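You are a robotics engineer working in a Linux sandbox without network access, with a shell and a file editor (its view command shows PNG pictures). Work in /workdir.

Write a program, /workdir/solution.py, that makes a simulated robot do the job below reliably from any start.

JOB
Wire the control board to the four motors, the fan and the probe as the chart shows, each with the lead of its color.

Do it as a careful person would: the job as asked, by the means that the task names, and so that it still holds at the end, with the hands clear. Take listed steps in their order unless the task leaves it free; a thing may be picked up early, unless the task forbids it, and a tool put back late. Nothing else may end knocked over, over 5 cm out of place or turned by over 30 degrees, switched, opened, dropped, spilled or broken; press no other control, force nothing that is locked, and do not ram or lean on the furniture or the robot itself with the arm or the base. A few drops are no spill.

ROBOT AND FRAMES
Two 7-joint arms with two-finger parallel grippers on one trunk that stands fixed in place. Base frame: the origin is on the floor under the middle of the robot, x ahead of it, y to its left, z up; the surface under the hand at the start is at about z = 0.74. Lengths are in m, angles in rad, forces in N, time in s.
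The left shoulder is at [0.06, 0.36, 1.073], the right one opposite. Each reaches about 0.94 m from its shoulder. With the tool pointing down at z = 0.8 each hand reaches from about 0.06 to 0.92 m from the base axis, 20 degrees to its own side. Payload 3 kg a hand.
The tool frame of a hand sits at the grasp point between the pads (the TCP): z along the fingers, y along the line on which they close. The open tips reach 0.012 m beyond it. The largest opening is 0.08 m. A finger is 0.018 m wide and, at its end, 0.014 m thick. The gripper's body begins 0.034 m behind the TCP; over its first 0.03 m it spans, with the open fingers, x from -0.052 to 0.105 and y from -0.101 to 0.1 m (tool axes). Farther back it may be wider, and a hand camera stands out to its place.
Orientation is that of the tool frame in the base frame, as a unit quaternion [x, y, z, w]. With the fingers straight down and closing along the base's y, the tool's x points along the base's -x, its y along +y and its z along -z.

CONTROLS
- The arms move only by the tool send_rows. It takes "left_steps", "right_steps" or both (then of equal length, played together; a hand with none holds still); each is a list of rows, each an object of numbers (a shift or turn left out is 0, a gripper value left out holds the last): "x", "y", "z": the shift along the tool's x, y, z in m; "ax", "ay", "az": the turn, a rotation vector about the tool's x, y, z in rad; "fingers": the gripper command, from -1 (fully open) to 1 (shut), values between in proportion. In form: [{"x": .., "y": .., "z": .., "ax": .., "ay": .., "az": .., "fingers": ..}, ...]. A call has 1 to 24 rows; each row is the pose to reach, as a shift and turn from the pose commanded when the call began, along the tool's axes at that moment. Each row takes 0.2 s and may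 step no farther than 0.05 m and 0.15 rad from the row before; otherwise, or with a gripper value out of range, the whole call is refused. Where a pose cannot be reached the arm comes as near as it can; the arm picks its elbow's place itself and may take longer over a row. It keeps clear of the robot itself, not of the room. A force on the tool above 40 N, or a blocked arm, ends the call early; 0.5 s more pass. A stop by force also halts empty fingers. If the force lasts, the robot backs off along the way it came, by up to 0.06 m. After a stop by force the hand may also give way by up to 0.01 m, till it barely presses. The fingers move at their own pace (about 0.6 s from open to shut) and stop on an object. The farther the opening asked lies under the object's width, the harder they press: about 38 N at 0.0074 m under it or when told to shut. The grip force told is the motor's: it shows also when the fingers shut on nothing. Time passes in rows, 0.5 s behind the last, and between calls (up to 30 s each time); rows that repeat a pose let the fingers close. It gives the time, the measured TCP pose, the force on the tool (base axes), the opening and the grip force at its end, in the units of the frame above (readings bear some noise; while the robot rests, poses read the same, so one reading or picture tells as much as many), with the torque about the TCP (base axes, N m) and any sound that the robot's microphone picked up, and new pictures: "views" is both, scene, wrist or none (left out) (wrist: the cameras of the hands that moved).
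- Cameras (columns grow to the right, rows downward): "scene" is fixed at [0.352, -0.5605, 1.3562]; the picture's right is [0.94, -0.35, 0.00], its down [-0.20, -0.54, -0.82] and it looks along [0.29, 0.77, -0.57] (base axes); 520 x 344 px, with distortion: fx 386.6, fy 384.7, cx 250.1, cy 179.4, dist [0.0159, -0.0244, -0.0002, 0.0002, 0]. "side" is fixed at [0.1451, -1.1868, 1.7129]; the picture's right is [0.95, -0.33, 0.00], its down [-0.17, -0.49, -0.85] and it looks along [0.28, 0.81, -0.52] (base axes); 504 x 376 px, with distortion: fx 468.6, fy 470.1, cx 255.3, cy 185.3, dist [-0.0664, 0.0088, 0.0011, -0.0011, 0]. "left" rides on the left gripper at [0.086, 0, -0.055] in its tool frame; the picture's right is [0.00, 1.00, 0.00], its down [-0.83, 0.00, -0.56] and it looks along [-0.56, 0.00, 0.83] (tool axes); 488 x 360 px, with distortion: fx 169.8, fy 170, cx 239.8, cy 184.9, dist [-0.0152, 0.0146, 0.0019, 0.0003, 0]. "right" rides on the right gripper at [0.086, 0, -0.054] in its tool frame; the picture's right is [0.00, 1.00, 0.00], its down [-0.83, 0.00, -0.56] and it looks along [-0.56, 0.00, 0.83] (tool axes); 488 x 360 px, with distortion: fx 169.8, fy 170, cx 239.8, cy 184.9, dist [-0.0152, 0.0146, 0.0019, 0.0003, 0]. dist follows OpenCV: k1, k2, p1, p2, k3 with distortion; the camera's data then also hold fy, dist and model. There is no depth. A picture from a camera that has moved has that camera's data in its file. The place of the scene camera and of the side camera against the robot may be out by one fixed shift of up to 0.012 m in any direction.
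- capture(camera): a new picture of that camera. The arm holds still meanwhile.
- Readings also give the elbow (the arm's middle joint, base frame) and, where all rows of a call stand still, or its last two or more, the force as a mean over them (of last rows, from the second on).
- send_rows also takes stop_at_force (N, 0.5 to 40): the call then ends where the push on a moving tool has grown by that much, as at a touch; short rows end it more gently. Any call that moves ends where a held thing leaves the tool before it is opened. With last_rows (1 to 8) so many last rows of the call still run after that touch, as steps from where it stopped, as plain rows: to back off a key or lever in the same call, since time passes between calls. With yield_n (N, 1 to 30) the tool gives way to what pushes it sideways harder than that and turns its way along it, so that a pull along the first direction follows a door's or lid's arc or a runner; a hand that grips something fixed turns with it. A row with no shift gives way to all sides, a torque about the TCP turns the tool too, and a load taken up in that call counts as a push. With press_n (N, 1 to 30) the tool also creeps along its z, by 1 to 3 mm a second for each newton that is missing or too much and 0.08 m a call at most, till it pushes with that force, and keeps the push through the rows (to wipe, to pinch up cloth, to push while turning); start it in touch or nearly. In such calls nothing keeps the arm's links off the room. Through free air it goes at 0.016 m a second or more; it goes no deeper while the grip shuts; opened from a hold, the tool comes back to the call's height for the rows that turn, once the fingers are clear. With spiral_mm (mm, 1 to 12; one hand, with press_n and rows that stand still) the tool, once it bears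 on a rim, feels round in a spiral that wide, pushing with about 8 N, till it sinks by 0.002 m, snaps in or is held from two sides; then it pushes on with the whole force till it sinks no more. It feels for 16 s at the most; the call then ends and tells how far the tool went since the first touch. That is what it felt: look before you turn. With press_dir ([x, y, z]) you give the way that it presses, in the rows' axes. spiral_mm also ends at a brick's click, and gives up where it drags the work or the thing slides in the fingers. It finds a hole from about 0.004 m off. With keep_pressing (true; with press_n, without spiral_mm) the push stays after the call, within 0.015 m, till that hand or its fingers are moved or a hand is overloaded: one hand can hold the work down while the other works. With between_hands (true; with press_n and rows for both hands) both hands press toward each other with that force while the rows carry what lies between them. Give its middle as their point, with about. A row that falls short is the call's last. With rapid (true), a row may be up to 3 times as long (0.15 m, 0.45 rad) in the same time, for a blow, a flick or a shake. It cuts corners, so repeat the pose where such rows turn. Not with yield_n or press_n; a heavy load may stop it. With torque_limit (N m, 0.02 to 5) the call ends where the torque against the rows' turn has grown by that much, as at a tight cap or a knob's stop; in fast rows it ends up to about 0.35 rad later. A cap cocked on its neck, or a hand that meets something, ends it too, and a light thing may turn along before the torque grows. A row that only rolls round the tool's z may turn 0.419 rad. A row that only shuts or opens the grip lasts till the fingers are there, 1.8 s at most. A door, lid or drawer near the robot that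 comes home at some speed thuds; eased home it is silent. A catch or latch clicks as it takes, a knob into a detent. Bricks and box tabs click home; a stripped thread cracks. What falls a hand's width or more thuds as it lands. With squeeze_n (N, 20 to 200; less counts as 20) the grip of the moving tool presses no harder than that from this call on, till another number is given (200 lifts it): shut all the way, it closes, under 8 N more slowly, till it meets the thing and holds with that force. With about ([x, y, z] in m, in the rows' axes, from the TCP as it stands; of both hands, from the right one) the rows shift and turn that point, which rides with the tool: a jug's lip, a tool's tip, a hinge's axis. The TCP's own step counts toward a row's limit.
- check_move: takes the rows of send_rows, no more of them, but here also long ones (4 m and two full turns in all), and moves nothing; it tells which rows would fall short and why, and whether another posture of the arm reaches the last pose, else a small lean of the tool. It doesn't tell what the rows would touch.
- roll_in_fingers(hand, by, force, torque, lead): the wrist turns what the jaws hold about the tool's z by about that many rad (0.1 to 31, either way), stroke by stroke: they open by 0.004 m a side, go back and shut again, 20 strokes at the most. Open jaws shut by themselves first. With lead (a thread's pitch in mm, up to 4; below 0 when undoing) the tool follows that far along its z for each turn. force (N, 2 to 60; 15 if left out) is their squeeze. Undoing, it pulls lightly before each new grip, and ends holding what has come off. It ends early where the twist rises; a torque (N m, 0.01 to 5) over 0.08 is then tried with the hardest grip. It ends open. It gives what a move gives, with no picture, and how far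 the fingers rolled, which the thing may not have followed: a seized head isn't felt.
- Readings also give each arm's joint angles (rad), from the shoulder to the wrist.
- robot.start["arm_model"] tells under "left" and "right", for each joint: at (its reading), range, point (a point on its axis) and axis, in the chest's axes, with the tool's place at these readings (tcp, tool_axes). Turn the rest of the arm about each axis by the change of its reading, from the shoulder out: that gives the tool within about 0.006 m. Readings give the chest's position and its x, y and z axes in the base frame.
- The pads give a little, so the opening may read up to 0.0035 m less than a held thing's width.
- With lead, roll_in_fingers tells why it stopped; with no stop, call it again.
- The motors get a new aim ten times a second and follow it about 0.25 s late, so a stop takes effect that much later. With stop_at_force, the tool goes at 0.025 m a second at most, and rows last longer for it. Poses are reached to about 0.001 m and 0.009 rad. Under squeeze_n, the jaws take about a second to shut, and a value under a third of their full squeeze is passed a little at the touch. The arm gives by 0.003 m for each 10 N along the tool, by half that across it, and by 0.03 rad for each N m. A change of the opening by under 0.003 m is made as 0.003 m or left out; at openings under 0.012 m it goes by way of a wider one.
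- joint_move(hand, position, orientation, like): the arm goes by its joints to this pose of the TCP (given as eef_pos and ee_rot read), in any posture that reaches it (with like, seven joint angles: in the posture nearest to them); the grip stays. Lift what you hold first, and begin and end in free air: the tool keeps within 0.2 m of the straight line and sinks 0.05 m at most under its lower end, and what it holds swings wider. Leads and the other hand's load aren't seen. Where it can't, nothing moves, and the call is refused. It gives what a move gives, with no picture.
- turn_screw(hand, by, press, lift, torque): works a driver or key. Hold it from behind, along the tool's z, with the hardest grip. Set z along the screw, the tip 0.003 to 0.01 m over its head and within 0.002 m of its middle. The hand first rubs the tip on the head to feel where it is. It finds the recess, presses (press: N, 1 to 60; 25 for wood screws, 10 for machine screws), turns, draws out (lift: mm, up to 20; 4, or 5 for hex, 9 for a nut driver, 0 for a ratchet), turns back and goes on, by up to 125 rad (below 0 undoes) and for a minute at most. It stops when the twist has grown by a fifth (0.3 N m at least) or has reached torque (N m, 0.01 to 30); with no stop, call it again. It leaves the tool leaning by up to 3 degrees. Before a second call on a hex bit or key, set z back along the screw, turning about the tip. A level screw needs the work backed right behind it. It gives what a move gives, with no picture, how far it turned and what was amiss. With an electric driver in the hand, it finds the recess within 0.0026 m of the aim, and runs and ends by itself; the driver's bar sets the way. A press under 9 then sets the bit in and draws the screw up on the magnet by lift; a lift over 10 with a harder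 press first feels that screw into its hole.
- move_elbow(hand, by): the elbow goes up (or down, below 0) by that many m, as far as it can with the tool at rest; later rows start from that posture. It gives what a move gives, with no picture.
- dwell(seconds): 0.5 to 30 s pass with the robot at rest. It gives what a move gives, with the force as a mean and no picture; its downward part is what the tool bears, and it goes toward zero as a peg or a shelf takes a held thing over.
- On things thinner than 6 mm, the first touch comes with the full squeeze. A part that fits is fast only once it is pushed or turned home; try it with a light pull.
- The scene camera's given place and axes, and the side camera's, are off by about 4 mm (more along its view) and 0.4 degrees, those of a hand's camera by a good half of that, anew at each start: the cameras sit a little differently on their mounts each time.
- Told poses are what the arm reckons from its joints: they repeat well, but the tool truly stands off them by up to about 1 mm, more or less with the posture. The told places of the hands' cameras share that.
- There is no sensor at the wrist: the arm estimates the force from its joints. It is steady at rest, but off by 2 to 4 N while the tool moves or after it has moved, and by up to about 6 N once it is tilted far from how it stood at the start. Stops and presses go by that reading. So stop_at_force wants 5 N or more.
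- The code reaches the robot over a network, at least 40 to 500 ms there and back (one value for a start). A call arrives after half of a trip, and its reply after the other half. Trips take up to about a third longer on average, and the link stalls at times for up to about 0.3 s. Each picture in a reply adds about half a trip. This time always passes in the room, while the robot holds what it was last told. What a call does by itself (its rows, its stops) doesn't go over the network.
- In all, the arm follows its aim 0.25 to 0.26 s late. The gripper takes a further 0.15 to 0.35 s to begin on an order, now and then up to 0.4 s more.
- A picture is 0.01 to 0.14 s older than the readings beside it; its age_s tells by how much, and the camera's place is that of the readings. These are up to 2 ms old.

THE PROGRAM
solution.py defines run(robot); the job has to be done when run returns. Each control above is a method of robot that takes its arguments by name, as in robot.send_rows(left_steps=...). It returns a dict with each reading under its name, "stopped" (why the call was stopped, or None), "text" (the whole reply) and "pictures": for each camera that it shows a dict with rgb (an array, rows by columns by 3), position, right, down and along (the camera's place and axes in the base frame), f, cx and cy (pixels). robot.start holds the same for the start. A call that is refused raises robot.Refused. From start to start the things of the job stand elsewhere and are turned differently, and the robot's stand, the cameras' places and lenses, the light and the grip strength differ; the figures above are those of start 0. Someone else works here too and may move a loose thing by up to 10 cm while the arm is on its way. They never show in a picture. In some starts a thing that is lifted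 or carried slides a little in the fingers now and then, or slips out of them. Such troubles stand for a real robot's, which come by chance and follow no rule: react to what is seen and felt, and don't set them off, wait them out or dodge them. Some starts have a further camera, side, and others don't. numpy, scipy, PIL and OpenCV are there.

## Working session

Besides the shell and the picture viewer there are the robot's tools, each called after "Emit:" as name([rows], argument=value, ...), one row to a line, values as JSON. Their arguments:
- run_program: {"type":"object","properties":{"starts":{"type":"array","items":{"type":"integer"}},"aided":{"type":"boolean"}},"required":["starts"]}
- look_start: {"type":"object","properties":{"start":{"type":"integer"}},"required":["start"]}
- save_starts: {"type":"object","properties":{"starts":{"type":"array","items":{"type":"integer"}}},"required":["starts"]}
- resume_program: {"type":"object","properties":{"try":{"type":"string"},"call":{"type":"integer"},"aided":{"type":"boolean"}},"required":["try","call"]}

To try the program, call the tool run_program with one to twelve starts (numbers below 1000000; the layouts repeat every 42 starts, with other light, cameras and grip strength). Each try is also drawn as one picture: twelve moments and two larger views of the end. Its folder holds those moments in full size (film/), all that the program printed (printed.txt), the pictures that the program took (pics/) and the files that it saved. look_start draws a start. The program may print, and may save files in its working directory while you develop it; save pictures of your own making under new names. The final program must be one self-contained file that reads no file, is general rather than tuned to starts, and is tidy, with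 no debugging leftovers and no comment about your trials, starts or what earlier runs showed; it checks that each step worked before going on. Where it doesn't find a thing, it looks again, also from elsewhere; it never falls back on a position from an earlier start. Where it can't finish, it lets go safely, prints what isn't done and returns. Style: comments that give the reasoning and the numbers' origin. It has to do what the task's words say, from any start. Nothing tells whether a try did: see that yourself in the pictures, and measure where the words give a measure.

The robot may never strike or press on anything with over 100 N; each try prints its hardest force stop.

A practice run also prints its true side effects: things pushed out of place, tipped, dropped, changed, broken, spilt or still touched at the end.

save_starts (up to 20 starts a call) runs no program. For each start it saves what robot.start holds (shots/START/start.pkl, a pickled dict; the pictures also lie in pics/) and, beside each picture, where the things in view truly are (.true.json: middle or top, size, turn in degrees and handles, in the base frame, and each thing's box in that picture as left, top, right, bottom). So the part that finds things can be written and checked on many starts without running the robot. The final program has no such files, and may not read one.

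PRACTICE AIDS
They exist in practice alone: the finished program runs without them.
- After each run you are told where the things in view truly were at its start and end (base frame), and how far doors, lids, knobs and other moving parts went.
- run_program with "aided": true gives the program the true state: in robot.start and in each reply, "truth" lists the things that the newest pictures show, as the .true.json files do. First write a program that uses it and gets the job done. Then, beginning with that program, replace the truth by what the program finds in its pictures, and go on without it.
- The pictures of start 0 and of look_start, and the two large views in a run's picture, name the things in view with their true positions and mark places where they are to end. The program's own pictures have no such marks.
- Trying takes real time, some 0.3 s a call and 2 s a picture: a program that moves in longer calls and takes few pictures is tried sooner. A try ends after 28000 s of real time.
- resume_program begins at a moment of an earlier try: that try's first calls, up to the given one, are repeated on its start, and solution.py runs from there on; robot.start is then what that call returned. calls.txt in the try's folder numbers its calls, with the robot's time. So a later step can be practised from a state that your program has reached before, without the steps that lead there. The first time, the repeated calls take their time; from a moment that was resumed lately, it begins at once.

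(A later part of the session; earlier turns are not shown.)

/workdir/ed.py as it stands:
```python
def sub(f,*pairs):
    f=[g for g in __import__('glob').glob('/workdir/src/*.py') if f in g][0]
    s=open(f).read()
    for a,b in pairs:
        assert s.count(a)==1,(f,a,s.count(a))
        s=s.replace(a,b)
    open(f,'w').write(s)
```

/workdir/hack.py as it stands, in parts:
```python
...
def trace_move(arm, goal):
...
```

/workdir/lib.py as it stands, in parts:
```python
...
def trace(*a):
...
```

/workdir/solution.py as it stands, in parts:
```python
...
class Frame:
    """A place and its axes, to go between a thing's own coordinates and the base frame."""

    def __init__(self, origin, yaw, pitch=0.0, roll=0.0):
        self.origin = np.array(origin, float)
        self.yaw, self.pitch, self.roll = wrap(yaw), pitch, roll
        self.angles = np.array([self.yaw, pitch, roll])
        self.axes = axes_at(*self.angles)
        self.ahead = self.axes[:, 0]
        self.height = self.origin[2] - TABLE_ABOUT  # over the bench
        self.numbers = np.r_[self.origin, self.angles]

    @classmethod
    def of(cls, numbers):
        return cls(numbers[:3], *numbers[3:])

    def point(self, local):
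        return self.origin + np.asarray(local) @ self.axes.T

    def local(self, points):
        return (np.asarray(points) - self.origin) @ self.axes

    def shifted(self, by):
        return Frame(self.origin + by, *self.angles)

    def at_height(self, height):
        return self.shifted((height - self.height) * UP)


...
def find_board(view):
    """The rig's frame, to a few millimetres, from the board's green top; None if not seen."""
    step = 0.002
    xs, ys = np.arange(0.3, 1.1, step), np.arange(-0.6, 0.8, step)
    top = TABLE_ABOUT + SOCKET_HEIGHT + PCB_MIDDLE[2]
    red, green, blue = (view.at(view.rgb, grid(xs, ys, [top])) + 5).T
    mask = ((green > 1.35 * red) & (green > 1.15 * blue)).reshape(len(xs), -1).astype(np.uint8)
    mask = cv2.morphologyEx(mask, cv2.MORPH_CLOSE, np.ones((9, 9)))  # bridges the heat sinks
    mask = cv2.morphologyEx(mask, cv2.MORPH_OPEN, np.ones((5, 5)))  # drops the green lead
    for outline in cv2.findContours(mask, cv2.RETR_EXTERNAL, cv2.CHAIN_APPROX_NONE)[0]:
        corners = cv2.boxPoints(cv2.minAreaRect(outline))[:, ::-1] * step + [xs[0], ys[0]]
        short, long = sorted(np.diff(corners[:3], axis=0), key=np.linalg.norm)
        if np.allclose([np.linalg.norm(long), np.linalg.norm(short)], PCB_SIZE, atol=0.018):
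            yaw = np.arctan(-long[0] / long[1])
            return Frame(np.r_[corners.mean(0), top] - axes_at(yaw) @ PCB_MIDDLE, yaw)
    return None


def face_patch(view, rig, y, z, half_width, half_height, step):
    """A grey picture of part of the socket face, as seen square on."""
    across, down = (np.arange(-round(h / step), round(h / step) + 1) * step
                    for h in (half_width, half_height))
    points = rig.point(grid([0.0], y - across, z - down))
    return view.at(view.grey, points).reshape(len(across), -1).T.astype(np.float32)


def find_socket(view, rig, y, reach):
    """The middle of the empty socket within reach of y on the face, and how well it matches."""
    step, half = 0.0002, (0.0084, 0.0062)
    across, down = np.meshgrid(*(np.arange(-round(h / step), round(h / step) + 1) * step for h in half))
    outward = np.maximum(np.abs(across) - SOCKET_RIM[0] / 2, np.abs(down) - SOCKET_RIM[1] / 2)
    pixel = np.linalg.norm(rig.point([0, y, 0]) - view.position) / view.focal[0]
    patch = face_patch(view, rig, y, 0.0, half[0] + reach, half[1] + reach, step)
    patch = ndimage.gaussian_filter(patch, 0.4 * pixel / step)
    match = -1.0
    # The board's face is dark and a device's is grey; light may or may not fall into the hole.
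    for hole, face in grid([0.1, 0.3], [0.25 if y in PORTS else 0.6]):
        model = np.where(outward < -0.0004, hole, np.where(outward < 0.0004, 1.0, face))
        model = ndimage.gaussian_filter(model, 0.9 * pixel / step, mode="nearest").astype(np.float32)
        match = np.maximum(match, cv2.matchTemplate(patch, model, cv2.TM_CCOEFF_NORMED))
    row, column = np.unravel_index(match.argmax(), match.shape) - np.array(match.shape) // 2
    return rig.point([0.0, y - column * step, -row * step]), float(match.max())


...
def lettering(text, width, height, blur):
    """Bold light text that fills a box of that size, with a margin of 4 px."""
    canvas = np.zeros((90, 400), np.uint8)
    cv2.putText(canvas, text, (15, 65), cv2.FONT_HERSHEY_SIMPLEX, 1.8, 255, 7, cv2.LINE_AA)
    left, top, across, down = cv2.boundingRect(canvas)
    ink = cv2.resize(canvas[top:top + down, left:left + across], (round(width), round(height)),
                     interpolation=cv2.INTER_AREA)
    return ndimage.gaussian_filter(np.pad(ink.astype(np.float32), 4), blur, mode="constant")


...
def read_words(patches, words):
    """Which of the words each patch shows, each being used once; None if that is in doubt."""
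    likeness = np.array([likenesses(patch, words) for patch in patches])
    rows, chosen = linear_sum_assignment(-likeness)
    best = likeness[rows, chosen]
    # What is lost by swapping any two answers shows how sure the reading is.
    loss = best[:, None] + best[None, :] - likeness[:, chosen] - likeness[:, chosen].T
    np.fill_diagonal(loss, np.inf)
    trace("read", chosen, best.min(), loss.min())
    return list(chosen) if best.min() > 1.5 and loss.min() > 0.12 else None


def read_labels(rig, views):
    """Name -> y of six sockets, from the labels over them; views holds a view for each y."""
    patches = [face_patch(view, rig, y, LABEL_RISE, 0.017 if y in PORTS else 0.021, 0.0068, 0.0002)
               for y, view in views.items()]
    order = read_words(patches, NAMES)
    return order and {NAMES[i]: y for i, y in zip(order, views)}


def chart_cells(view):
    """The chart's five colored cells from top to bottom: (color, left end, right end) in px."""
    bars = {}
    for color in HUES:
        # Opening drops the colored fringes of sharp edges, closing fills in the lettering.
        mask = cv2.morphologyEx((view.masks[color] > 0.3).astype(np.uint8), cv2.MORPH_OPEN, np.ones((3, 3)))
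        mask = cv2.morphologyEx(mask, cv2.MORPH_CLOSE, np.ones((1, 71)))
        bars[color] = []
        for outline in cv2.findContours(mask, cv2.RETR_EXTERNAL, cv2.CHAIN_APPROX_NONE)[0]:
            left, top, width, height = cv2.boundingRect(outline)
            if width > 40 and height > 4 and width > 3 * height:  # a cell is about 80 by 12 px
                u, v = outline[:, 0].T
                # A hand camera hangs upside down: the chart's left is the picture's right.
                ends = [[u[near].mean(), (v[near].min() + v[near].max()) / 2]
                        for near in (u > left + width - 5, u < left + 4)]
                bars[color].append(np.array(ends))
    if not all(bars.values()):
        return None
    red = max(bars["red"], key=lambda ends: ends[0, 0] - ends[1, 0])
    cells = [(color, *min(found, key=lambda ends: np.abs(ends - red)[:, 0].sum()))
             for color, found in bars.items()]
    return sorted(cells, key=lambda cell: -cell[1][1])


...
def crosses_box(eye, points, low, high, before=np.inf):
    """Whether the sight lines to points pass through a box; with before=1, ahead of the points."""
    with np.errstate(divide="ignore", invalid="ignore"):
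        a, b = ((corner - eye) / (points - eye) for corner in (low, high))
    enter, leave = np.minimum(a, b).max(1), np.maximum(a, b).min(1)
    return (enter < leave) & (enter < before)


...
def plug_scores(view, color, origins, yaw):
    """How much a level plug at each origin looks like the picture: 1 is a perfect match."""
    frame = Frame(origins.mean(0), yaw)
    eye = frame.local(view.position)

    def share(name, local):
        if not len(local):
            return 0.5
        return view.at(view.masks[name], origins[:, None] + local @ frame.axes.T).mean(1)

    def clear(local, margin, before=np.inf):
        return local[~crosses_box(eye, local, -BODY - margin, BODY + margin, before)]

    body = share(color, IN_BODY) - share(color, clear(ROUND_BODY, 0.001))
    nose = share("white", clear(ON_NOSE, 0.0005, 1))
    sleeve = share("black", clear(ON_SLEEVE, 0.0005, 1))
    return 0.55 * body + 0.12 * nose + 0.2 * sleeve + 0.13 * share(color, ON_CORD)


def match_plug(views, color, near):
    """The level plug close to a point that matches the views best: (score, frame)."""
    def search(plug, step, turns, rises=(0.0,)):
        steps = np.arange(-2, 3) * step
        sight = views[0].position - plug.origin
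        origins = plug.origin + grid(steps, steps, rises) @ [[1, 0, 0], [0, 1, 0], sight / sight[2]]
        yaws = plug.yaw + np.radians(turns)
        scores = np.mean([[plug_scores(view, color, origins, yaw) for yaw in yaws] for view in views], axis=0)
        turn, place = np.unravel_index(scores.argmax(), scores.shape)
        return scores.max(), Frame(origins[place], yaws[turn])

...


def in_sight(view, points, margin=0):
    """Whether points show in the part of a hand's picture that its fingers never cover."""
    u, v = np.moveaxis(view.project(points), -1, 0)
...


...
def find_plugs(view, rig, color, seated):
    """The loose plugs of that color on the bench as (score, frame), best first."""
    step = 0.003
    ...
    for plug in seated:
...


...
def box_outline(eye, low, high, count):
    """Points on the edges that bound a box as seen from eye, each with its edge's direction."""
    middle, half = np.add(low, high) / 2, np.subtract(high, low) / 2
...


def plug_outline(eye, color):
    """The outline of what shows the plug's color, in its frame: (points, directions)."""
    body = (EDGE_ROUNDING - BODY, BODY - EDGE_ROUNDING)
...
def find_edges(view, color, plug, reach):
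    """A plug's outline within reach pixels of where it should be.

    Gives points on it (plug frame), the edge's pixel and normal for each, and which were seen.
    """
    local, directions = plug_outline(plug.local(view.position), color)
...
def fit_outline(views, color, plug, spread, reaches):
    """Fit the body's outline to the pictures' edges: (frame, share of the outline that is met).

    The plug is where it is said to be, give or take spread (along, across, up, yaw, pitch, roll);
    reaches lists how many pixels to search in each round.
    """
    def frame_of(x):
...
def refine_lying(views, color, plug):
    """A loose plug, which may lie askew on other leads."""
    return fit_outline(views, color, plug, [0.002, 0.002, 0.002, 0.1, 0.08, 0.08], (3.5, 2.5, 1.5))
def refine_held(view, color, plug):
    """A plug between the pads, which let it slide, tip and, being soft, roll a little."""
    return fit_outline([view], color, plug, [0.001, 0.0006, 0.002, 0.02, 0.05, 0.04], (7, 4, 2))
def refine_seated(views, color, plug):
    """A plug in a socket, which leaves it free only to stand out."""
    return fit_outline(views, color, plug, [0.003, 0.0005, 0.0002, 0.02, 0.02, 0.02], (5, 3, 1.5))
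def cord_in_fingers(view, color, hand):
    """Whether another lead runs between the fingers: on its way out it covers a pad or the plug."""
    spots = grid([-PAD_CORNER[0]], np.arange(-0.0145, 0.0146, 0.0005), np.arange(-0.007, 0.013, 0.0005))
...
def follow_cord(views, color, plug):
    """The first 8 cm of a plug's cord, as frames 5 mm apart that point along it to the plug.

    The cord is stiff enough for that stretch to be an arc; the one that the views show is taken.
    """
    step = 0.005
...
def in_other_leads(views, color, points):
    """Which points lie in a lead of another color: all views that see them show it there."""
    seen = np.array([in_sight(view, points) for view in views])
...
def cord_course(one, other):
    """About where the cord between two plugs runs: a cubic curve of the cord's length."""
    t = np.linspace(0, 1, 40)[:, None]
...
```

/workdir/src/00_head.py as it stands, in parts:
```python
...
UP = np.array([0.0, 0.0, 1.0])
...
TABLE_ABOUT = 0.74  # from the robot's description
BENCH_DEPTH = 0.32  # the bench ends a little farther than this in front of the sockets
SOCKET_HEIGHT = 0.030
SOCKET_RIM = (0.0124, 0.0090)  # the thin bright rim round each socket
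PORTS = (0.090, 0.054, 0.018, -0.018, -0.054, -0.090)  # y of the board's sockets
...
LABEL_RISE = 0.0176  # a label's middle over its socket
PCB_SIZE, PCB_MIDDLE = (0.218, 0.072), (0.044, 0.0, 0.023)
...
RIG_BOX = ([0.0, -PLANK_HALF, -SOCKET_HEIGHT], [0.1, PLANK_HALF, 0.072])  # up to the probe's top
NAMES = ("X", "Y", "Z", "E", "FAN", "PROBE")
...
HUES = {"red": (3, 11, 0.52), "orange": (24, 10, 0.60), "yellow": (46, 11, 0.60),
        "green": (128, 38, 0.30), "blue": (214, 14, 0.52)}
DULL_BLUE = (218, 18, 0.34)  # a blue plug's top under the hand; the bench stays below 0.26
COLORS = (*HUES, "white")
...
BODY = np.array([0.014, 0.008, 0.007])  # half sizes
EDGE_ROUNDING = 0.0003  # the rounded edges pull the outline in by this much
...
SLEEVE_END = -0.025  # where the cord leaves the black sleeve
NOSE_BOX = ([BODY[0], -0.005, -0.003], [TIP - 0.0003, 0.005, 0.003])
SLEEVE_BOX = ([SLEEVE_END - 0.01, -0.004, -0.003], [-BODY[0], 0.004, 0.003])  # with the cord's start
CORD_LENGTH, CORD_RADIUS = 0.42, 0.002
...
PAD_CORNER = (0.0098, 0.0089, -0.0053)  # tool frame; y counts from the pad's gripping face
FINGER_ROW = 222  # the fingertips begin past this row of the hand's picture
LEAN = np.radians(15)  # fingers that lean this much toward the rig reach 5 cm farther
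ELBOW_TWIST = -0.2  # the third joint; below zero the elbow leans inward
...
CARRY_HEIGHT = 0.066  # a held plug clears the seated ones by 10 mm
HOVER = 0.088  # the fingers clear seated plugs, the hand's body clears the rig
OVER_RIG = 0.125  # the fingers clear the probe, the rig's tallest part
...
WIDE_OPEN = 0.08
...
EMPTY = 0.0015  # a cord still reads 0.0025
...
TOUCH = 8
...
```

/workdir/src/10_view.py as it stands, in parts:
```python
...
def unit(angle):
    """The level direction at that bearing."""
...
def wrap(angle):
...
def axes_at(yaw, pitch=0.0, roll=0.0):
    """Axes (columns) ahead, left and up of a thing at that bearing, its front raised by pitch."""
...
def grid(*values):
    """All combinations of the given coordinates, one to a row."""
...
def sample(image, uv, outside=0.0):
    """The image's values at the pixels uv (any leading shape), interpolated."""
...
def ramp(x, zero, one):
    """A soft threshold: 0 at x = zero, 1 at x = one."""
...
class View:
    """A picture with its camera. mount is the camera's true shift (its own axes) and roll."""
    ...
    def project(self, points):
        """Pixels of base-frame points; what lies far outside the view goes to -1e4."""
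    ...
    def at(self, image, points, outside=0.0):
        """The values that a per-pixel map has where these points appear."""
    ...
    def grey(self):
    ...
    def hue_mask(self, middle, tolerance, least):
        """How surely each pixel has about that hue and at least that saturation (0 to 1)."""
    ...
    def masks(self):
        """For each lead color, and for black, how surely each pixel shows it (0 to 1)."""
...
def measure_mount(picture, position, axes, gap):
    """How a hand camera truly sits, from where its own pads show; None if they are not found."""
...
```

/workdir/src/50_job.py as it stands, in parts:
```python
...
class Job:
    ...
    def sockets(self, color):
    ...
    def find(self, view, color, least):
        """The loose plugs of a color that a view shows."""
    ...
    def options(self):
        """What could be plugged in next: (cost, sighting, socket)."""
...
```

```bash
cd /workdir && rm -rf tmp/src_pretidy && cp -r src tmp/src_pretidy && python - <<'E'
from ed import sub
sub('head',
('''SLEEVE_BOX = ([SLEEVE_END - 0.01, -0.004, -0.003], [-BODY[0], 0.004, 0.003])  # with the cord's start''',
 '''SLEEVE_BOX = ([SLEEVE_END - 0.01, -0.004, -0.003], [-BODY[0], 0.004, 0.003])  # with 1 cm of cord'''),
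('''# ---------------------------------------------------------------------------- geometry, pictures''','''# ---- geometry and pictures''') if False else ('MOST_STEPS = 72','MOST_STEPS = 72'))
sub('view',
('''        masks["black"] = ramp(value, 0.75, 0.45) * ramp(warmth, -0.22, -0.08) * ramp(saturation, 0.6, 0.4)''',
 '''        masks["black"] = (ramp(value, 0.75, 0.45) * ramp(warmth, -0.22, -0.08)
                          * ramp(saturation, 0.6, 0.4))'''),
('''    plausible = contrast > 8 and np.abs(mount[:3]).max() < 0.012 and abs(mount[3]) < 0.025''',
 '''    # The robot's description allows about 2.5 mm and 0.004 rad; five times that is a false find.
    plausible = contrast > 8 and np.abs(mount[:3]).max() < 0.012 and abs(mount[3]) < 0.025'''))
E
cat > src/20_rig.py <<'E'


# ------------------------------------------------------------------------- the rig and the chart
class Frame:
    """A place and its axes, to go between a thing's own coordinates and the base frame."""

    def __init__(self, origin, yaw, pitch=0.0, roll=0.0):
        self.origin = np.array(origin, float)
        self.yaw, self.pitch, self.roll = wrap(yaw), pitch, roll
        self.angles = np.array([self.yaw, pitch, roll])
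        self.axes = axes_at(*self.angles)
        self.ahead = self.axes[:, 0]
        self.height = self.origin[2] - TABLE_ABOUT  # over the bench
        self.numbers = np.r_[self.origin, self.angles]

    @classmethod
    def of(cls, numbers):
        return cls(numbers[:3], *numbers[3:])

    def point(self, local):
        return self.origin + np.asarray(local) @ self.axes.T

    def local(self, points):
        return (np.asarray(points) - self.origin) @ self.axes

    def shifted(self, by):
        return Frame(self.origin + by, *self.angles)

    def at_height(self, height):
        return self.shifted((height - self.height) * UP)


def distance(one, other):
    return np.linalg.norm(one.origin - other.origin)


def find_board(view):
    """The rig's frame, to a few millimetres, from the board's green top; None if not seen."""
    step = 0.002
    xs, ys = np.arange(0.3, 1.1, step), np.arange(-0.6, 0.8, step)
    top = TABLE_ABOUT + SOCKET_HEIGHT + PCB_MIDDLE[2]
    red, green, blue = (view.at(view.rgb, grid(xs, ys, [top])) + 5).T
    mask = ((green > 1.35 * red) & (green > 1.15 * blue)).reshape(len(xs), -1).astype(np.uint8)
    mask = cv2.morphologyEx(mask, cv2.MORPH_CLOSE, np.ones((9, 9)))  # bridges the heat sinks
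    mask = cv2.morphologyEx(mask, cv2.MORPH_OPEN, np.ones((5, 5)))  # drops the green lead
    for outline in cv2.findContours(mask, cv2.RETR_EXTERNAL, cv2.CHAIN_APPROX_NONE)[0]:
        corners = cv2.boxPoints(cv2.minAreaRect(outline))[:, ::-1] * step + [xs[0], ys[0]]
        short, long = sorted(np.diff(corners[:3], axis=0), key=np.linalg.norm)
        if np.allclose([np.linalg.norm(long), np.linalg.norm(short)], PCB_SIZE, atol=0.018):
            yaw = np.arctan(-long[0] / long[1])
            return Frame(np.r_[corners.mean(0), top] - axes_at(yaw) @ PCB_MIDDLE, yaw)
    return None


def face_steps(half):
    """Where the pixels of a face patch lie, up to half either side of its middle."""
    count = round(half / FACE_PIXEL)
    return np.arange(-count, count + 1) * FACE_PIXEL


def face_patch(view, rig, y, z, half_width, half_height):
    """A grey picture of part of the socket face, as seen square on."""
    across, down = face_steps(half_width), face_steps(half_height)
    points = rig.point(grid([0.0], y - across, z - down))
    return view.at(view.grey, points).reshape(len(across), -1).T.astype(np.float32)


def find_socket(view, rig, y, reach):
    """The middle of the empty socket within reach of y on the face, and how well it matches."""
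    half = 0.0084, 0.0062  # the rim and about 2 mm round it
    across, down = np.meshgrid(*map(face_steps, half))
    outward = np.maximum(np.abs(across) - SOCKET_RIM[0] / 2, np.abs(down) - SOCKET_RIM[1] / 2)
    blur = np.linalg.norm(rig.point([0, y, 0]) - view.position) / view.focal[0] / FACE_PIXEL
    patch = face_patch(view, rig, y, 0.0, half[0] + reach, half[1] + reach)
    patch = ndimage.gaussian_filter(patch, 0.4 * blur)
    match = -1.0
    # The board's face is dark and a device's is grey; light may or may not fall into the hole.
    for hole, face in grid([0.1, 0.3], [0.25 if y in PORTS else 0.6]):
        model = np.where(outward < -0.0004, hole, np.where(outward < 0.0004, 1.0, face))
        model = ndimage.gaussian_filter(model, 0.9 * blur, mode="nearest").astype(np.float32)
        match = np.maximum(match, cv2.matchTemplate(patch, model, cv2.TM_CCOEFF_NORMED))
    row, column = np.unravel_index(match.argmax(), match.shape) - np.array(match.shape) // 2
    return rig.point([0.0, y - column * FACE_PIXEL, -row * FACE_PIXEL]), float(match.max())


def fit_rig(rig, sightings):
    """The rig's frame that best explains the sightings (view, y, point) of its sockets."""
    def moved(x):
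        return Frame(rig.origin + x[:3], rig.yaw + x[3])

    def misses(x):
        pixels = [view.project(moved(x).point([0, y, 0])) - view.project(point)
                  for view, y, point in sightings]
        # A weak pull to the old frame keeps the fit determined while few sockets are known.
        return np.r_[np.ravel(pixels) / 0.5, x / [0.006, 0.006, 0.004, 0.03]]

    return moved(least_squares(misses, np.zeros(4), loss="soft_l1", x_scale=1e-3).x)


def lettering(text, width, height, blur):
    """Bold light text that fills a box of that size, with a margin of 4 px."""
    canvas = np.zeros((90, 400), np.uint8)
    cv2.putText(canvas, text, (15, 65), cv2.FONT_HERSHEY_SIMPLEX, 1.8, 255, 7, cv2.LINE_AA)
    left, top, across, down = cv2.boundingRect(canvas)
    ink = cv2.resize(canvas[top:top + down, left:left + across], (round(width), round(height)),
                     interpolation=cv2.INTER_AREA)
    return ndimage.gaussian_filter(np.pad(ink.astype(np.float32), 4), blur, mode="constant")


def likenesses(patch, words):
    """How much the light lettering in a patch looks like each word: 3 is a perfect match.

    The first letter counts double, since it alone tells the motors apart.
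    """
    # A light margin that reaches into the patch fills whole rows or columns; letters don't.
    patch = patch - np.maximum(patch.min(1)[:, None], patch.min(0)[None, :])
    patch = np.pad(np.maximum(patch - np.percentile(patch, 15), 0), 10).astype(np.float32)
    ink = np.nonzero(patch >= 0.45 * np.percentile(patch, 99.5))
    (top, bottom), (left, right) = (np.percentile(i, [0.3, 99.7]).astype(int) for i in ink)
    height, width = bottom + 1 - top, right + 1 - left
    if min(height, width) < 10 or min(top, left) < 10:
        return np.zeros(len(words))
    line = np.pad(patch, ((0, 0), (0, height)))[top - 8:bottom + 9, left - 8:]

    def match(text, widths):
        window = line[:, :round(max(widths)) + 16]
        sizes = grid(widths, height * np.array([0.85, 0.93, 1]), height * np.array([0.05, 0.1]))
        return max(cv2.matchTemplate(window, lettering(text, *size), cv2.TM_CCOEFF_NORMED).max()
                   for size in sizes)

    # A letter is about 0.85 times as wide as high.
    letter_widths = height * np.array([0.65, 0.75, 0.85, 0.95])
    return [match(word, [width - 2, width + 2]) + 2 * match(word[0], letter_widths)
            - abs(np.log(width / height / 0.85 / len(word))) for word in words]


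def read_words(patches, words):
    """Which of the words each patch shows, each being used once; None if that is in doubt."""
    likeness = np.array([likenesses(patch, words) for patch in patches])
    rows, chosen = linear_sum_assignment(-likeness)
    best = likeness[rows, chosen]
    # What is lost by swapping any two answers shows how sure the reading is.
    loss = best[:, None] + best[None, :] - likeness[:, chosen] - likeness[:, chosen].T
    np.fill_diagonal(loss, np.inf)
    trace("read", chosen, best.min(), loss.min())
    return list(chosen) if best.min() > 1.5 and loss.min() > 0.12 else None


def read_labels(rig, views):
    """Name -> y of six sockets, from the labels over them; views holds a view for each y."""
    patches = [face_patch(view, rig, y, LABEL_RISE, *(PORT_LABEL if y in PORTS else DEVICE_LABEL))
               for y, view in views.items()]
    order = read_words(patches, NAMES)
    return order and {NAMES[i]: y for i, y in zip(order, views)}


def chart_cells(view):
    """The chart's five colored cells from top to bottom: (color, left end, right end) in px."""
    bars = {}
    for color in HUES:
        mask = (view.masks[color] > 0.3).astype(np.uint8)
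        mask = cv2.morphologyEx(mask, cv2.MORPH_OPEN, np.ones((3, 3)))  # drops colored fringes
        mask = cv2.morphologyEx(mask, cv2.MORPH_CLOSE, np.ones((1, 71)))  # fills in the lettering
        bars[color] = []
        for outline in cv2.findContours(mask, cv2.RETR_EXTERNAL, cv2.CHAIN_APPROX_NONE)[0]:
            left, _, width, height = cv2.boundingRect(outline)
            if width > 40 and height > 4 and width > 3 * height:  # a cell is about 80 by 12 px
                u, v = outline[:, 0].T
                # A hand camera hangs upside down: the chart's left is the picture's right.
                ends = [[u[near].mean(), (v[near].min() + v[near].max()) / 2]
                        for near in (u > left + width - 5, u < left + 4)]
                bars[color].append(np.array(ends))
    if not all(bars.values()):
        return None
    # The cells stand in one column with the widest red bar.
    red = max(bars["red"], key=lambda ends: ends[0, 0] - ends[1, 0])
    cells = [(color, *min(found, key=lambda ends: np.abs(ends - red)[:, 0].sum()))
             for color, found in bars.items()]
    return sorted(cells, key=lambda cell: -cell[1][1])


E
sed -n '/^def chart_patch/,$p' tmp/src_pretidy/20_rig.py >> src/20_rig.py
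python - <<'E'
from ed import sub
sub('head',('''PCB_SIZE, PCB''','''PORT_LABEL, DEVICE_LABEL = (0.017, 0.0068), (0.021, 0.0068)  # half sizes
FACE_PIXEL = 0.0002  # a quarter of what a hand camera resolves on the socket face
PCB_SIZE, PCB'''))
E
awk 'length>100 && !/trace\(/ {print FILENAME":"FNR":"length": "$0}' src/[012]*.py
```

```text
(no output)
```

```bash
cd /workdir && cat > src/30_plug.py <<'E'


# ----------------------------------------------------------------------------------------- plugs
def crosses_box(eye, points, low, high, before=np.inf):
    """Whether the sight lines to points pass through a box; with before=1, ahead of the points."""
    with np.errstate(divide="ignore", invalid="ignore"):
        a, b = ((corner - eye) / (points - eye) for corner in (low, high))
    enter, leave = np.minimum(a, b).max(1), np.maximum(a, b).min(1)
    return (enter < leave) & (enter < before)


# Test points in the plug's frame: in the body, just round it, on the nose, the sleeve and the cord.
IN_BODY = np.r_[grid([-12, -6, 0, 6, 12], [-6, 0, 6], [6]),
                grid([-12, 0, 12], [-6, 6], [-5])] / 1000
ROUND_BODY = np.r_[grid([-12, -4, 4, 12], [-10.5, 10.5], [-7, 8]),
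                   grid([-17, 17], [-7.5, 7.5], [-7, 8])] / 1000
ON_NOSE = grid([18, 20.5], [-2.5, 2.5], [3]) / 1000
ON_SLEEVE = grid([-22, -19.5, -17], [0], [1]) / 1000
ON_CORD = grid([-34, -31, -28], [0], [-1]) / 1000


def plug_scores(view, color, origins, yaw):
    """How much a level plug at each origin looks like the picture: 1 is a perfect match."""
    frame = Frame(origins.mean(0), yaw)
    eye = frame.local(view.position)

    def share(name, local):
        if not len(local):
            return 0.5  # a part that the body hides counts neither way
        return view.at(view.masks[name], origins[:, None] + local @ frame.axes.T).mean(1)

    def clear(local, margin, before=np.inf):
        return local[~crosses_box(eye, local, -BODY - margin, BODY + margin, before)]

    body = share(color, IN_BODY) - share(color, clear(ROUND_BODY, 0.001))
    nose = share("white", clear(ON_NOSE, 0.0005, 1))
    sleeve = share("black", clear(ON_SLEEVE, 0.0005, 1))
    return 0.55 * body + 0.12 * nose + 0.2 * sleeve + 0.13 * share(color, ON_CORD)


def match_plug(views, color, near):
    """The level plug close to a point that matches the views best: (score, frame)."""
    def search(plug, step, degrees, rises=(0.0,)):
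        steps = np.arange(-2, 3) * step
        sight = views[0].position - plug.origin
        origins = plug.origin + grid(steps, steps, rises) @ [[1, 0, 0], [0, 1, 0], sight / sight[2]]
        yaws = plug.yaw + np.radians(degrees)
        scores = np.mean([[plug_scores(view, color, origins, yaw) for yaw in yaws]
                          for view in views], axis=0)
        turn, place = np.unravel_index(scores.argmax(), scores.shape)
        return scores.max(), Frame(origins[place], yaws[turn])

    # It may lie on other leads, but one view cannot tell how high.
    rises = (0.0, 0.004, 0.008, 0.013, 0.018) if len(views) > 1 else (0.0,)
    rough = search(Frame(near, 0.0), 0.004, np.arange(0, 360, 15), rises)[1]
    # The rough steps may miss the thin parts that tell front from back, so both ways are tried.
    better = search(rough, 0.0015, np.r_[-12:13:4, 168:193:4])[1]
    return search(better, 0.0006, (-3, 0, 3))


def in_sight(view, points, margin=0):
    """Whether points show in the part of a hand's picture that its fingers never cover."""
    uv = view.project(points)
    return ((uv > margin) & (uv + margin < [view.grey.shape[1] - 1, FINGER_ROW])).all(-1)


def plain_to_see(view, rig, points, margin):
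    """Whether points on the bench show well: not behind the rig, and from 28 degrees or more."""
    eye, local = rig.local(view.position), rig.local(points)
    steep = (eye - local)[:, 2] > np.sin(np.radians(28)) * np.linalg.norm(eye - local, axis=1)
    return in_sight(view, points, margin) & steep & ~crosses_box(eye, local, *RIG_BOX, 1)


def find_plugs(view, rig, color, seated):
    """The loose plugs of that color on the bench as (score, frame), best first."""
    step = 0.003
    xs, ys = np.arange(-BENCH_DEPTH, 0.08, step), np.arange(-0.62, 0.62, step)
    points = rig.point(grid(xs, ys, [BODY[2] - SOCKET_HEIGHT]))
    usable = plain_to_see(view, rig, points, 0)
    for plug in seated:
        usable &= ~crosses_box(plug.local(view.position), plug.local(points),
                               -BODY - 0.002, BODY + 0.002)
    cover = np.zeros(len(points))
    cover[usable] = view.at(view.masks[color], points[usable])
    # Blurred by 5 mm, a body keeps 0.85 of its color, or half under a cord; a cord keeps a third.
    cover = ndimage.gaussian_filter(cover.reshape(len(xs), -1), 0.005 / step).ravel()
    found = []
    for _ in range(8):
        if cover.max() < 0.43:
            break
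        near = points[cover.argmax()]
        cover[np.linalg.norm(points - near, axis=1) < 0.018] = 0
        if in_sight(view, near, 15):
            found.append(match_plug([view], color, near))
    plugs = []
    for score, frame in sorted(found, key=lambda item: -item[0]):
        if all(distance(frame, other) > 2 * BODY[2] for _, other in plugs):
            plugs.append((score, frame))
    return plugs


def crossings(view, rig, upper, lower):
    """How much shows one lead crossing over another, cutting a gap into a straight stretch."""
    points = rig.point(grid(np.arange(-BENCH_DEPTH, -0.02, 0.002), np.arange(-0.5, 0.5, 0.002),
                            [2 * CORD_RADIUS - SOCKET_HEIGHT]))
    points = points[in_sight(view, points, 20)]
    points = points[view.at(view.masks[upper], points) > 0.8]
    lines = np.array([np.outer(np.arange(0.006, 0.025, 0.003), unit(angle))
                      for angle in np.arange(0, np.pi, 0.1)])
    before, after = (view.at(view.masks[lower], points[:, None, None] + side * lines).mean(2)
                     for side in (-1, 1))
    return np.sum(np.minimum(before, after).max(1) > 0.6)


def box_outline(eye, low, high, count):
    """Points on the edges that bound a box as seen from eye, each with its edge's direction."""
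    middle, half = np.add(low, high) / 2, np.subtract(high, low) / 2
    rows = []
    for k in range(3):
        i, j = (k + 1) % 3, (k + 2) % 3
        for a, b in grid([-1, 1], [-1, 1]):
            # Such an edge lies between a face that is seen and one that is not.
            if (a * (eye - middle)[i] > half[i]) != (b * (eye - middle)[j] > half[j]):
                for t in np.linspace(-0.8, 0.8, count):
                    point = middle.copy()
                    point[[i, j, k]] += a * half[i], b * half[j], t * half[k]
                    rows.append(np.r_[point, np.eye(3)[k]])
    return np.array(rows)


def plug_outline(eye, color):
    """The outline of what shows the plug's color, in its frame: (points, directions)."""
    def beside(rows, box):
        return rows[~crosses_box(eye, rows[:, :3], *box)]

    body = (EDGE_ROUNDING - BODY, BODY - EDGE_ROUNDING)
    rows = box_outline(eye, *body, 6)
    if color == "white":  # the light grey nose does not stand out from this body
        rows = np.r_[beside(rows, NOSE_BOX), beside(box_outline(eye, *NOSE_BOX, 3), body)]
    return np.hsplit(beside(rows, SLEEVE_BOX), 2)


def find_edges(view, color, plug, reach):
    """A plug's outline within reach pixels of where it should be.

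    Gives points on it (plug frame), the edge's pixel and normal for each, and which were seen.
    """
    local, directions = plug_outline(plug.local(view.position), color)
    uv = view.project(plug.point(local))
    normals = (view.project(plug.point(local + 0.001 * directions)) - uv)[:, ::-1] * [1, -1]
    normals /= np.linalg.norm(normals, axis=1, keepdims=True) + 1e-9
    normals *= np.sign(((uv - view.project(plug.origin)) * normals).sum(1))[:, None]
    steps = np.arange(-reach, reach + 0.01, 0.125)

    def profile(image, offset):
        return sample(image, uv[:, None] + (steps[:, None] + offset) * normals[:, None])

    # An edge is a jump in the picture with the plug's color inside it and not outside.
    mask = view.masks[color]
    jump = np.linalg.norm(profile(view.balanced, 0.75) - profile(view.balanced, -0.75), axis=2)
    leaves = profile(mask, -2.0) * (1 - np.minimum(profile(mask, 2.0), profile(mask, 3.5)))
    strength = ndimage.gaussian_filter1d(jump, 4, axis=1) * ramp(leaves, 0.1, 0.5)
    return local, uv + steps[strength.argmax(1), None] * normals, normals, strength.max(1) > 0.08


def fit_outline(views, color, plug, spread, reaches):
    """Fit the body's outline to the pictures' edges: (frame, share of the outline that is met).

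    The plug is where it is said to be, give or take spread (along, across, up, yaw, pitch, roll);
    reaches lists how many pixels to search in each round. An edge is good to about 0.7 px.
    """
    def frame_of(x):
        return Frame.of(plug.numbers + np.r_[axes_at(plug.yaw) @ x[:3], x[3:]])

    def misses(x):
        frame = frame_of(x)
        return np.concatenate([((view.project(frame.point(local)) - pixels) * normals).sum(1)[seen]
                               for view, (local, pixels, normals, seen) in zip(views, edges)])

    x = np.zeros(6)
    for reach in reaches:
        edges = [find_edges(view, color, frame_of(x), reach) for view in views]
        x = least_squares(lambda x: np.r_[misses(x) / 0.7, x / spread], x,
                          loss="soft_l1", x_scale=spread).x
    return frame_of(x), np.sum(np.abs(misses(x)) < 1.2) / sum(len(edge[0]) for edge in edges)


def refine_lying(views, color, plug):
    """A loose plug, which may lie askew on other leads."""
    return fit_outline(views, color, plug, [0.002, 0.002, 0.002, 0.1, 0.08, 0.08], (3.5, 2.5, 1.5))


def refine_held(view, color, plug):
    """A plug between the pads, which let it slide, tip and, being soft, roll a little."""
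    if color == "blue":
        view.masks[color] = view.hue_mask(*DULL_BLUE)
    return fit_outline([view], color, plug, [0.001, 0.0006, 0.002, 0.02, 0.05, 0.04], (7, 4, 2))


def refine_seated(views, color, plug):
    """A plug in a socket, which leaves it free only to stand out."""
    return fit_outline(views, color, plug, [0.003, 0.0005, 0.0002, 0.02, 0.02, 0.02], (5, 3, 1.5))


def cord_in_fingers(view, color, hand):
    """Whether another lead runs between the fingers: on its way out it covers a pad or the plug."""
    step = 0.0005
    spots = grid([-PAD_CORNER[0]], np.arange(-0.0145, 0.0146, step), np.arange(-0.007, 0.013, step))
    low = spots[:, 2] < 0.002
    for name in set(COLORS) - {color}:
        # Higher up only the pads count, and not for white, since their tops may shine.
        used = low if name == "white" else low | (np.abs(spots[:, 1]) > BODY[1])
        if view.at(view.masks[name], hand.point(spots[used])).sum() > 80:  # 5 mm of cord
            return True
    return False


def follow_cord(views, color, plug):
    """The first 8 cm of a plug's cord, as frames 5 mm apart that point along it to the plug.

    The cord is stiff enough for that stretch to be an arc; the one that the views show is taken.
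    """
    step = 0.005
    length = np.arange(1, 17) * step
    arcs = grid(np.arange(-0.3, 0.31, 0.05), np.arange(-30, 31, 1.0), np.arange(-0.2, 0.31, 0.05))
    turn, bend, slope = arcs.T[..., None]
    yaws = plug.yaw + turn + bend * length
    x, y, z = plug.point([SLEEVE_END, 0, 0])
    points = np.stack([x - step * np.cumsum(np.cos(yaws), 1), y - step * np.cumsum(np.sin(yaws), 1),
                       np.maximum(z + slope * length, TABLE_ABOUT + CORD_RADIUS)], -1)
    shows = np.mean([view.at(ndimage.gaussian_filter(view.masks[color], 1.5), points)
                     for view in views], axis=0)
    best = shows.sum(1).argmax()
    seen = shows[best] > 0.4
    return list(map(Frame, points[best, seen], yaws[best, seen]))


def in_other_leads(views, color, points):
    """Which points lie in a lead of another color: all views that see them show it there."""
    seen = np.array([in_sight(view, points) for view in views])
    taken = np.zeros(len(points), bool)
    for name in set(COLORS) - {color}:
        shows = np.array([view.at(view.masks[name], points) > 0.3 for view in views])
        taken |= (shows | ~seen).all(0)
    return taken & (seen.sum(0) > 1)


def cord_course(one, other):
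    """About where the cord between two plugs runs: a cubic curve of the cord's length."""
    t = np.linspace(0, 1, 40)[:, None]
    a, b = (plug.point([SLEEVE_END, 0, 0]) for plug in (one, other))
    for pull in np.arange(0.3, 0.0, -0.01):
        curve = ((1 - t) ** 3 * a + 3 * (1 - t) ** 2 * t * (a - pull * one.ahead)
                 + 3 * (1 - t) * t ** 2 * (b - pull * other.ahead) + t ** 3 * b)
        if np.linalg.norm(np.diff(curve, axis=0), axis=1).sum() < CORD_LENGTH:
            break
    return curve
E
cat > src/40_arm.py <<'E'


# ------------------------------------------------------------------------------------------ arms
class Snag(Exception):
    """A step did not work out."""


def path_through(poses, step):
    """The way from the first pose through the others, cut into rows; a row may turn 0.15 rad."""
    path = []
    for a, b in pairwise(poses):
        count = int(np.ceil(max(distance(a, b) / step, np.abs(b.angles - a.angles).sum() / 0.14, 1)))
        path += map(Frame.of, np.linspace(a.numbers, b.numbers, count + 1)[1:])
    return path


class Arm:
    """One arm with its camera.

    A hand's pose is a Frame at the TCP whose x points the way the camera looks and whose pitch is
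    the fingers' lean. pose is the one last measured, aim the one last commanded.
    """

    TOOL = np.diag([-1.0, 1.0, -1.0])  # the tool's axes in that frame

    def __init__(self, robot, name, side):
        self.robot, self.name, self.side = robot, name, side
        self.shoulder = np.add(robot.start["chest position"], [0.06, side * 0.36, 0.0])
        self.rest = Frame([0.6, side * 0.47, 1.0], 0.0, LEAN)  # out of the other arm's way
        self.rig = None
        self.mounts = []
        self.heard_pop = False  # the sound of a plug that is pulled out
        self.note(robot.start)
        self.aim = self.pose

    def note(self, reply):
        """Keep a call's readings. The first pictures of the open hand tell how its camera sits."""
        self.reply = reply
        self.heard_pop |= self.heard("pop")
        axes = Rotation.from_quat(reply[self.name + "_ee_rot"]).as_matrix() @ self.TOOL
        yaw, pitch, roll = Rotation.from_matrix(axes).as_euler("ZYX")
        self.pose = Frame(reply[self.name + "_eef_pos"], yaw, -pitch, roll)
        self.gap = reply[self.name + "_finger_gap"]
        self.force = np.array(reply[self.name + "_force"])
        picture = reply.get("pictures", {}).get(self.name)
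        if picture and self.gap > WIDE_OPEN - 0.002 and len(self.mounts) < 7:
            mount = measure_mount(picture, self.pose.origin, axes @ self.TOOL, self.gap)
            if mount is not None:
                self.mounts.append(mount)

    def heard(self, sound):
        """Whether the microphone picked up that sound during the last move."""
        lines = self.reply.get("text", "").splitlines()
        return any(line.startswith("heard") and sound in line for line in lines)

    def view(self):
        """The picture that came with the last move."""
        mount = np.median(self.mounts, axis=0) if self.mounts else np.zeros(4)
        return View(self.reply["pictures"][self.name], mount)

    def spare_reach(self, pose):
        """How much farther the arm could stretch. The lengths are those of the arm's model: the
        wrist lies 0.207 m behind the TCP and 0.088 m aside, at most 0.712 m from the shoulder."""
        up = pose.axes[:, 2]
        out = pose.origin + 0.207 * up - self.shoulder
        return 0.712 - np.hypot(out @ up, np.linalg.norm(np.cross(out, up)) - 0.088)

    def reaches(self, pose, spare=0.0):
        """Whether the arm gets there. Its last joint ends 119 degrees outward of the arm's line."""
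        x, y, _ = pose.origin - self.shoulder
        twist = self.side * (pose.yaw - np.arctan2(y, x))
        return (self.spare_reach(pose) > spare and twist < np.radians(105)
                and abs(pose.yaw) < np.radians(150))

    def row(self, pose, gap):
        """The row for a pose and an opening of the fingers; with None they stay as they are."""
        tool = self.aim.axes @ self.TOOL
        turn = Rotation.from_matrix(tool.T @ pose.axes @ self.TOOL).as_rotvec()
        values = np.r_[(pose.origin - self.aim.origin) @ tool, turn].tolist()
        if gap is not None:
            values.append(float(1 - 2 * gap / WIDE_OPEN))
        return dict(zip(("x", "y", "z", "ax", "ay", "az", "fingers"), values))

    def move(self, *poses, step=0.045, gap=None, settle=0, views="none", **options):
        """Go through the poses, step metres to a row, and rest for settle rows. False if stopped."""
        path = path_through((self.aim, *poses), step) + [poses[-1]] * settle
        while path:
            part, path = path[:24], path[24:]  # the most that a call takes
            options[self.name + "_steps"] = [self.row(pose, gap) for pose in part]
            try:
                self.note(self.robot.send_rows(views="none" if path else views, **options))
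            except self.robot.Refused as refusal:
                raise Snag(f"a move was refused: {refusal}") from refusal
            trace_move(self, part[-1])
            if self.reply["stopped"]:
                self.aim = self.pose
                return False
            self.aim = part[-1]
            # Rows count from the pose last commanded, which a stop sets to about where the tool
            # is. Leaning toward the readings of a free hand keeps their noise from adding up.
            if np.linalg.norm(self.force) < 6 and "out of reach" not in self.reply["text"]:
                miss = np.clip(self.pose.numbers - self.aim.numbers, -0.01, 0.01)
                share = 0.3 if np.abs(miss[:3]).max() < 0.002 else 0.7
                self.aim = Frame.of(self.aim.numbers + share * miss)
        return True

    def reach(self, *poses, **options):
        """A move that has to arrive."""
        if not self.move(*poses, **options):
            raise Snag(f"the {self.name} hand was stopped")
        if distance(self.pose, poses[-1]) > 0.01:
            raise Snag(f"the {self.name} hand fell short")

    def ease(self, *poses, step=0.01, **options):
        """A slow move that ends at a touch, or where a cord holds. False if it ended so."""
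        return self.move(*poses, step=step, stop_at_force=TOUCH, **options)

    def lower(self, pose):
        """Go down to a pose near the bench, the last 3 mm slowly enough for a soft touch."""
        self.ease(*(pose.shifted(rise * UP) for rise in np.linspace(0.003, 0, 5)), step=0.005)

    def travel(self, pose, **options):
        """Take the empty hand somewhere, over the plugs and, if need be, over the rig."""
        ends = self.aim, pose
        fingers = np.vstack([end.point(grid([-0.009, 0.009], [-0.06, 0.06], [0])) for end in ends])
        height = OVER_RIG if self.rig and self.rig.local(fingers)[:, 0].max() > 0.003 else HOVER
        above = [end.at_height(height) for end in ends if end.height < height - 0.01]
        if not self.move(*above, pose, **options):
            self.ease(ends[0].at_height(max(ends[0].height, OVER_RIG)))
            raise Snag(f"the {self.name} hand was stopped")

    def look(self, pose, gap=WIDE_OPEN):
        """A picture from that pose, or from as near to it as the arm reaches."""
        while self.spare_reach(pose) < 0:
            pose = pose.shifted(0.01 * (self.shoulder - pose.origin) * [1, 1, 0])
        self.travel(pose, gap=gap, settle=2, views="wrist")
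        return self.view()

    def tuck_elbow(self):
        """Move by move the elbow wanders; bring it back a little inward, away from the room."""
        joints = np.array(self.reply[self.name + "_joint angles"])
        drift = joints[2] - ELBOW_TWIST
        if abs(drift) > 0.25:
            joints[[0, 2]] += drift, -drift
            orientation = Rotation.from_matrix(self.aim.axes @ self.TOOL).as_quat().tolist()
            with suppress(self.robot.Refused):
                self.note(self.robot.joint_move(hand=self.name, position=self.aim.origin.tolist(),
                                                orientation=orientation, like=joints.tolist()))
            trace("tuck", self.name, drift, np.array(self.reply[self.name + "_joint angles"]) * 100, (self.pose.numbers - self.aim.numbers) * 1000)

    def set_gap(self, gap):
        self.move(self.aim, gap=gap, settle=1)

    def grasp(self, pose, gap):
        """Come down to a pose with the fingers that far apart, and shut them."""
        self.travel(pose.at_height(HOVER), gap=gap)
        self.lower(pose)
        if self.pose.height > pose.height + 0.006:  # more than a cord is thick
            raise Snag("the fingers came down on something")
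        self.set_gap(0.0)
        trace("gap", self.gap)
        if self.gap < EMPTY:
            raise Snag("the fingers shut on nothing")

    def lift(self):
        """Lift the plug in the fingers and take its picture; if it is held down, set it back."""
        low = self.aim
        if not self.ease(low.at_height(CARRY_HEIGHT), settle=2, views="wrist"):
            self.lower(low)
            raise Snag("the plug did not come up")
        return self.view()


class Hold(namedtuple("Hold", "offset turns")):
    """How a plug sits in a hand: its middle in the hand's frame, and its angles less the hand's."""

    @classmethod
    def of(cls, plug, hand):
        return cls(hand.local(plug.origin), plug.angles - hand.angles)

    def squared(self):
        """The same once the pads have brought the plug to their middle and in line with them."""
        return Hold(self.offset * [1, 0, 1], self.turns * [0, 1, 0])

    def plug(self, hand):
        return Frame(hand.point(self.offset), *(hand.angles + self.turns))

    def hand(self, plug):
        angles = plug.angles - self.turns
        return Frame(plug.origin - axes_at(*angles) @ self.offset, *angles)
E
awk 'length>100 && !/trace\(/ {print FILENAME":"FNR":"length": "$0}' src/[34]*.py
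```

```text
src/40_arm.py:12:101:         count = int(np.ceil(max(distance(a, b) / step, np.abs(b.angles - a.angles).sum() / 0.14, 1)))
src/40_arm.py:85:101:         """Go through the poses, step metres to a row, and rest for settle rows. False if stopped."""
```

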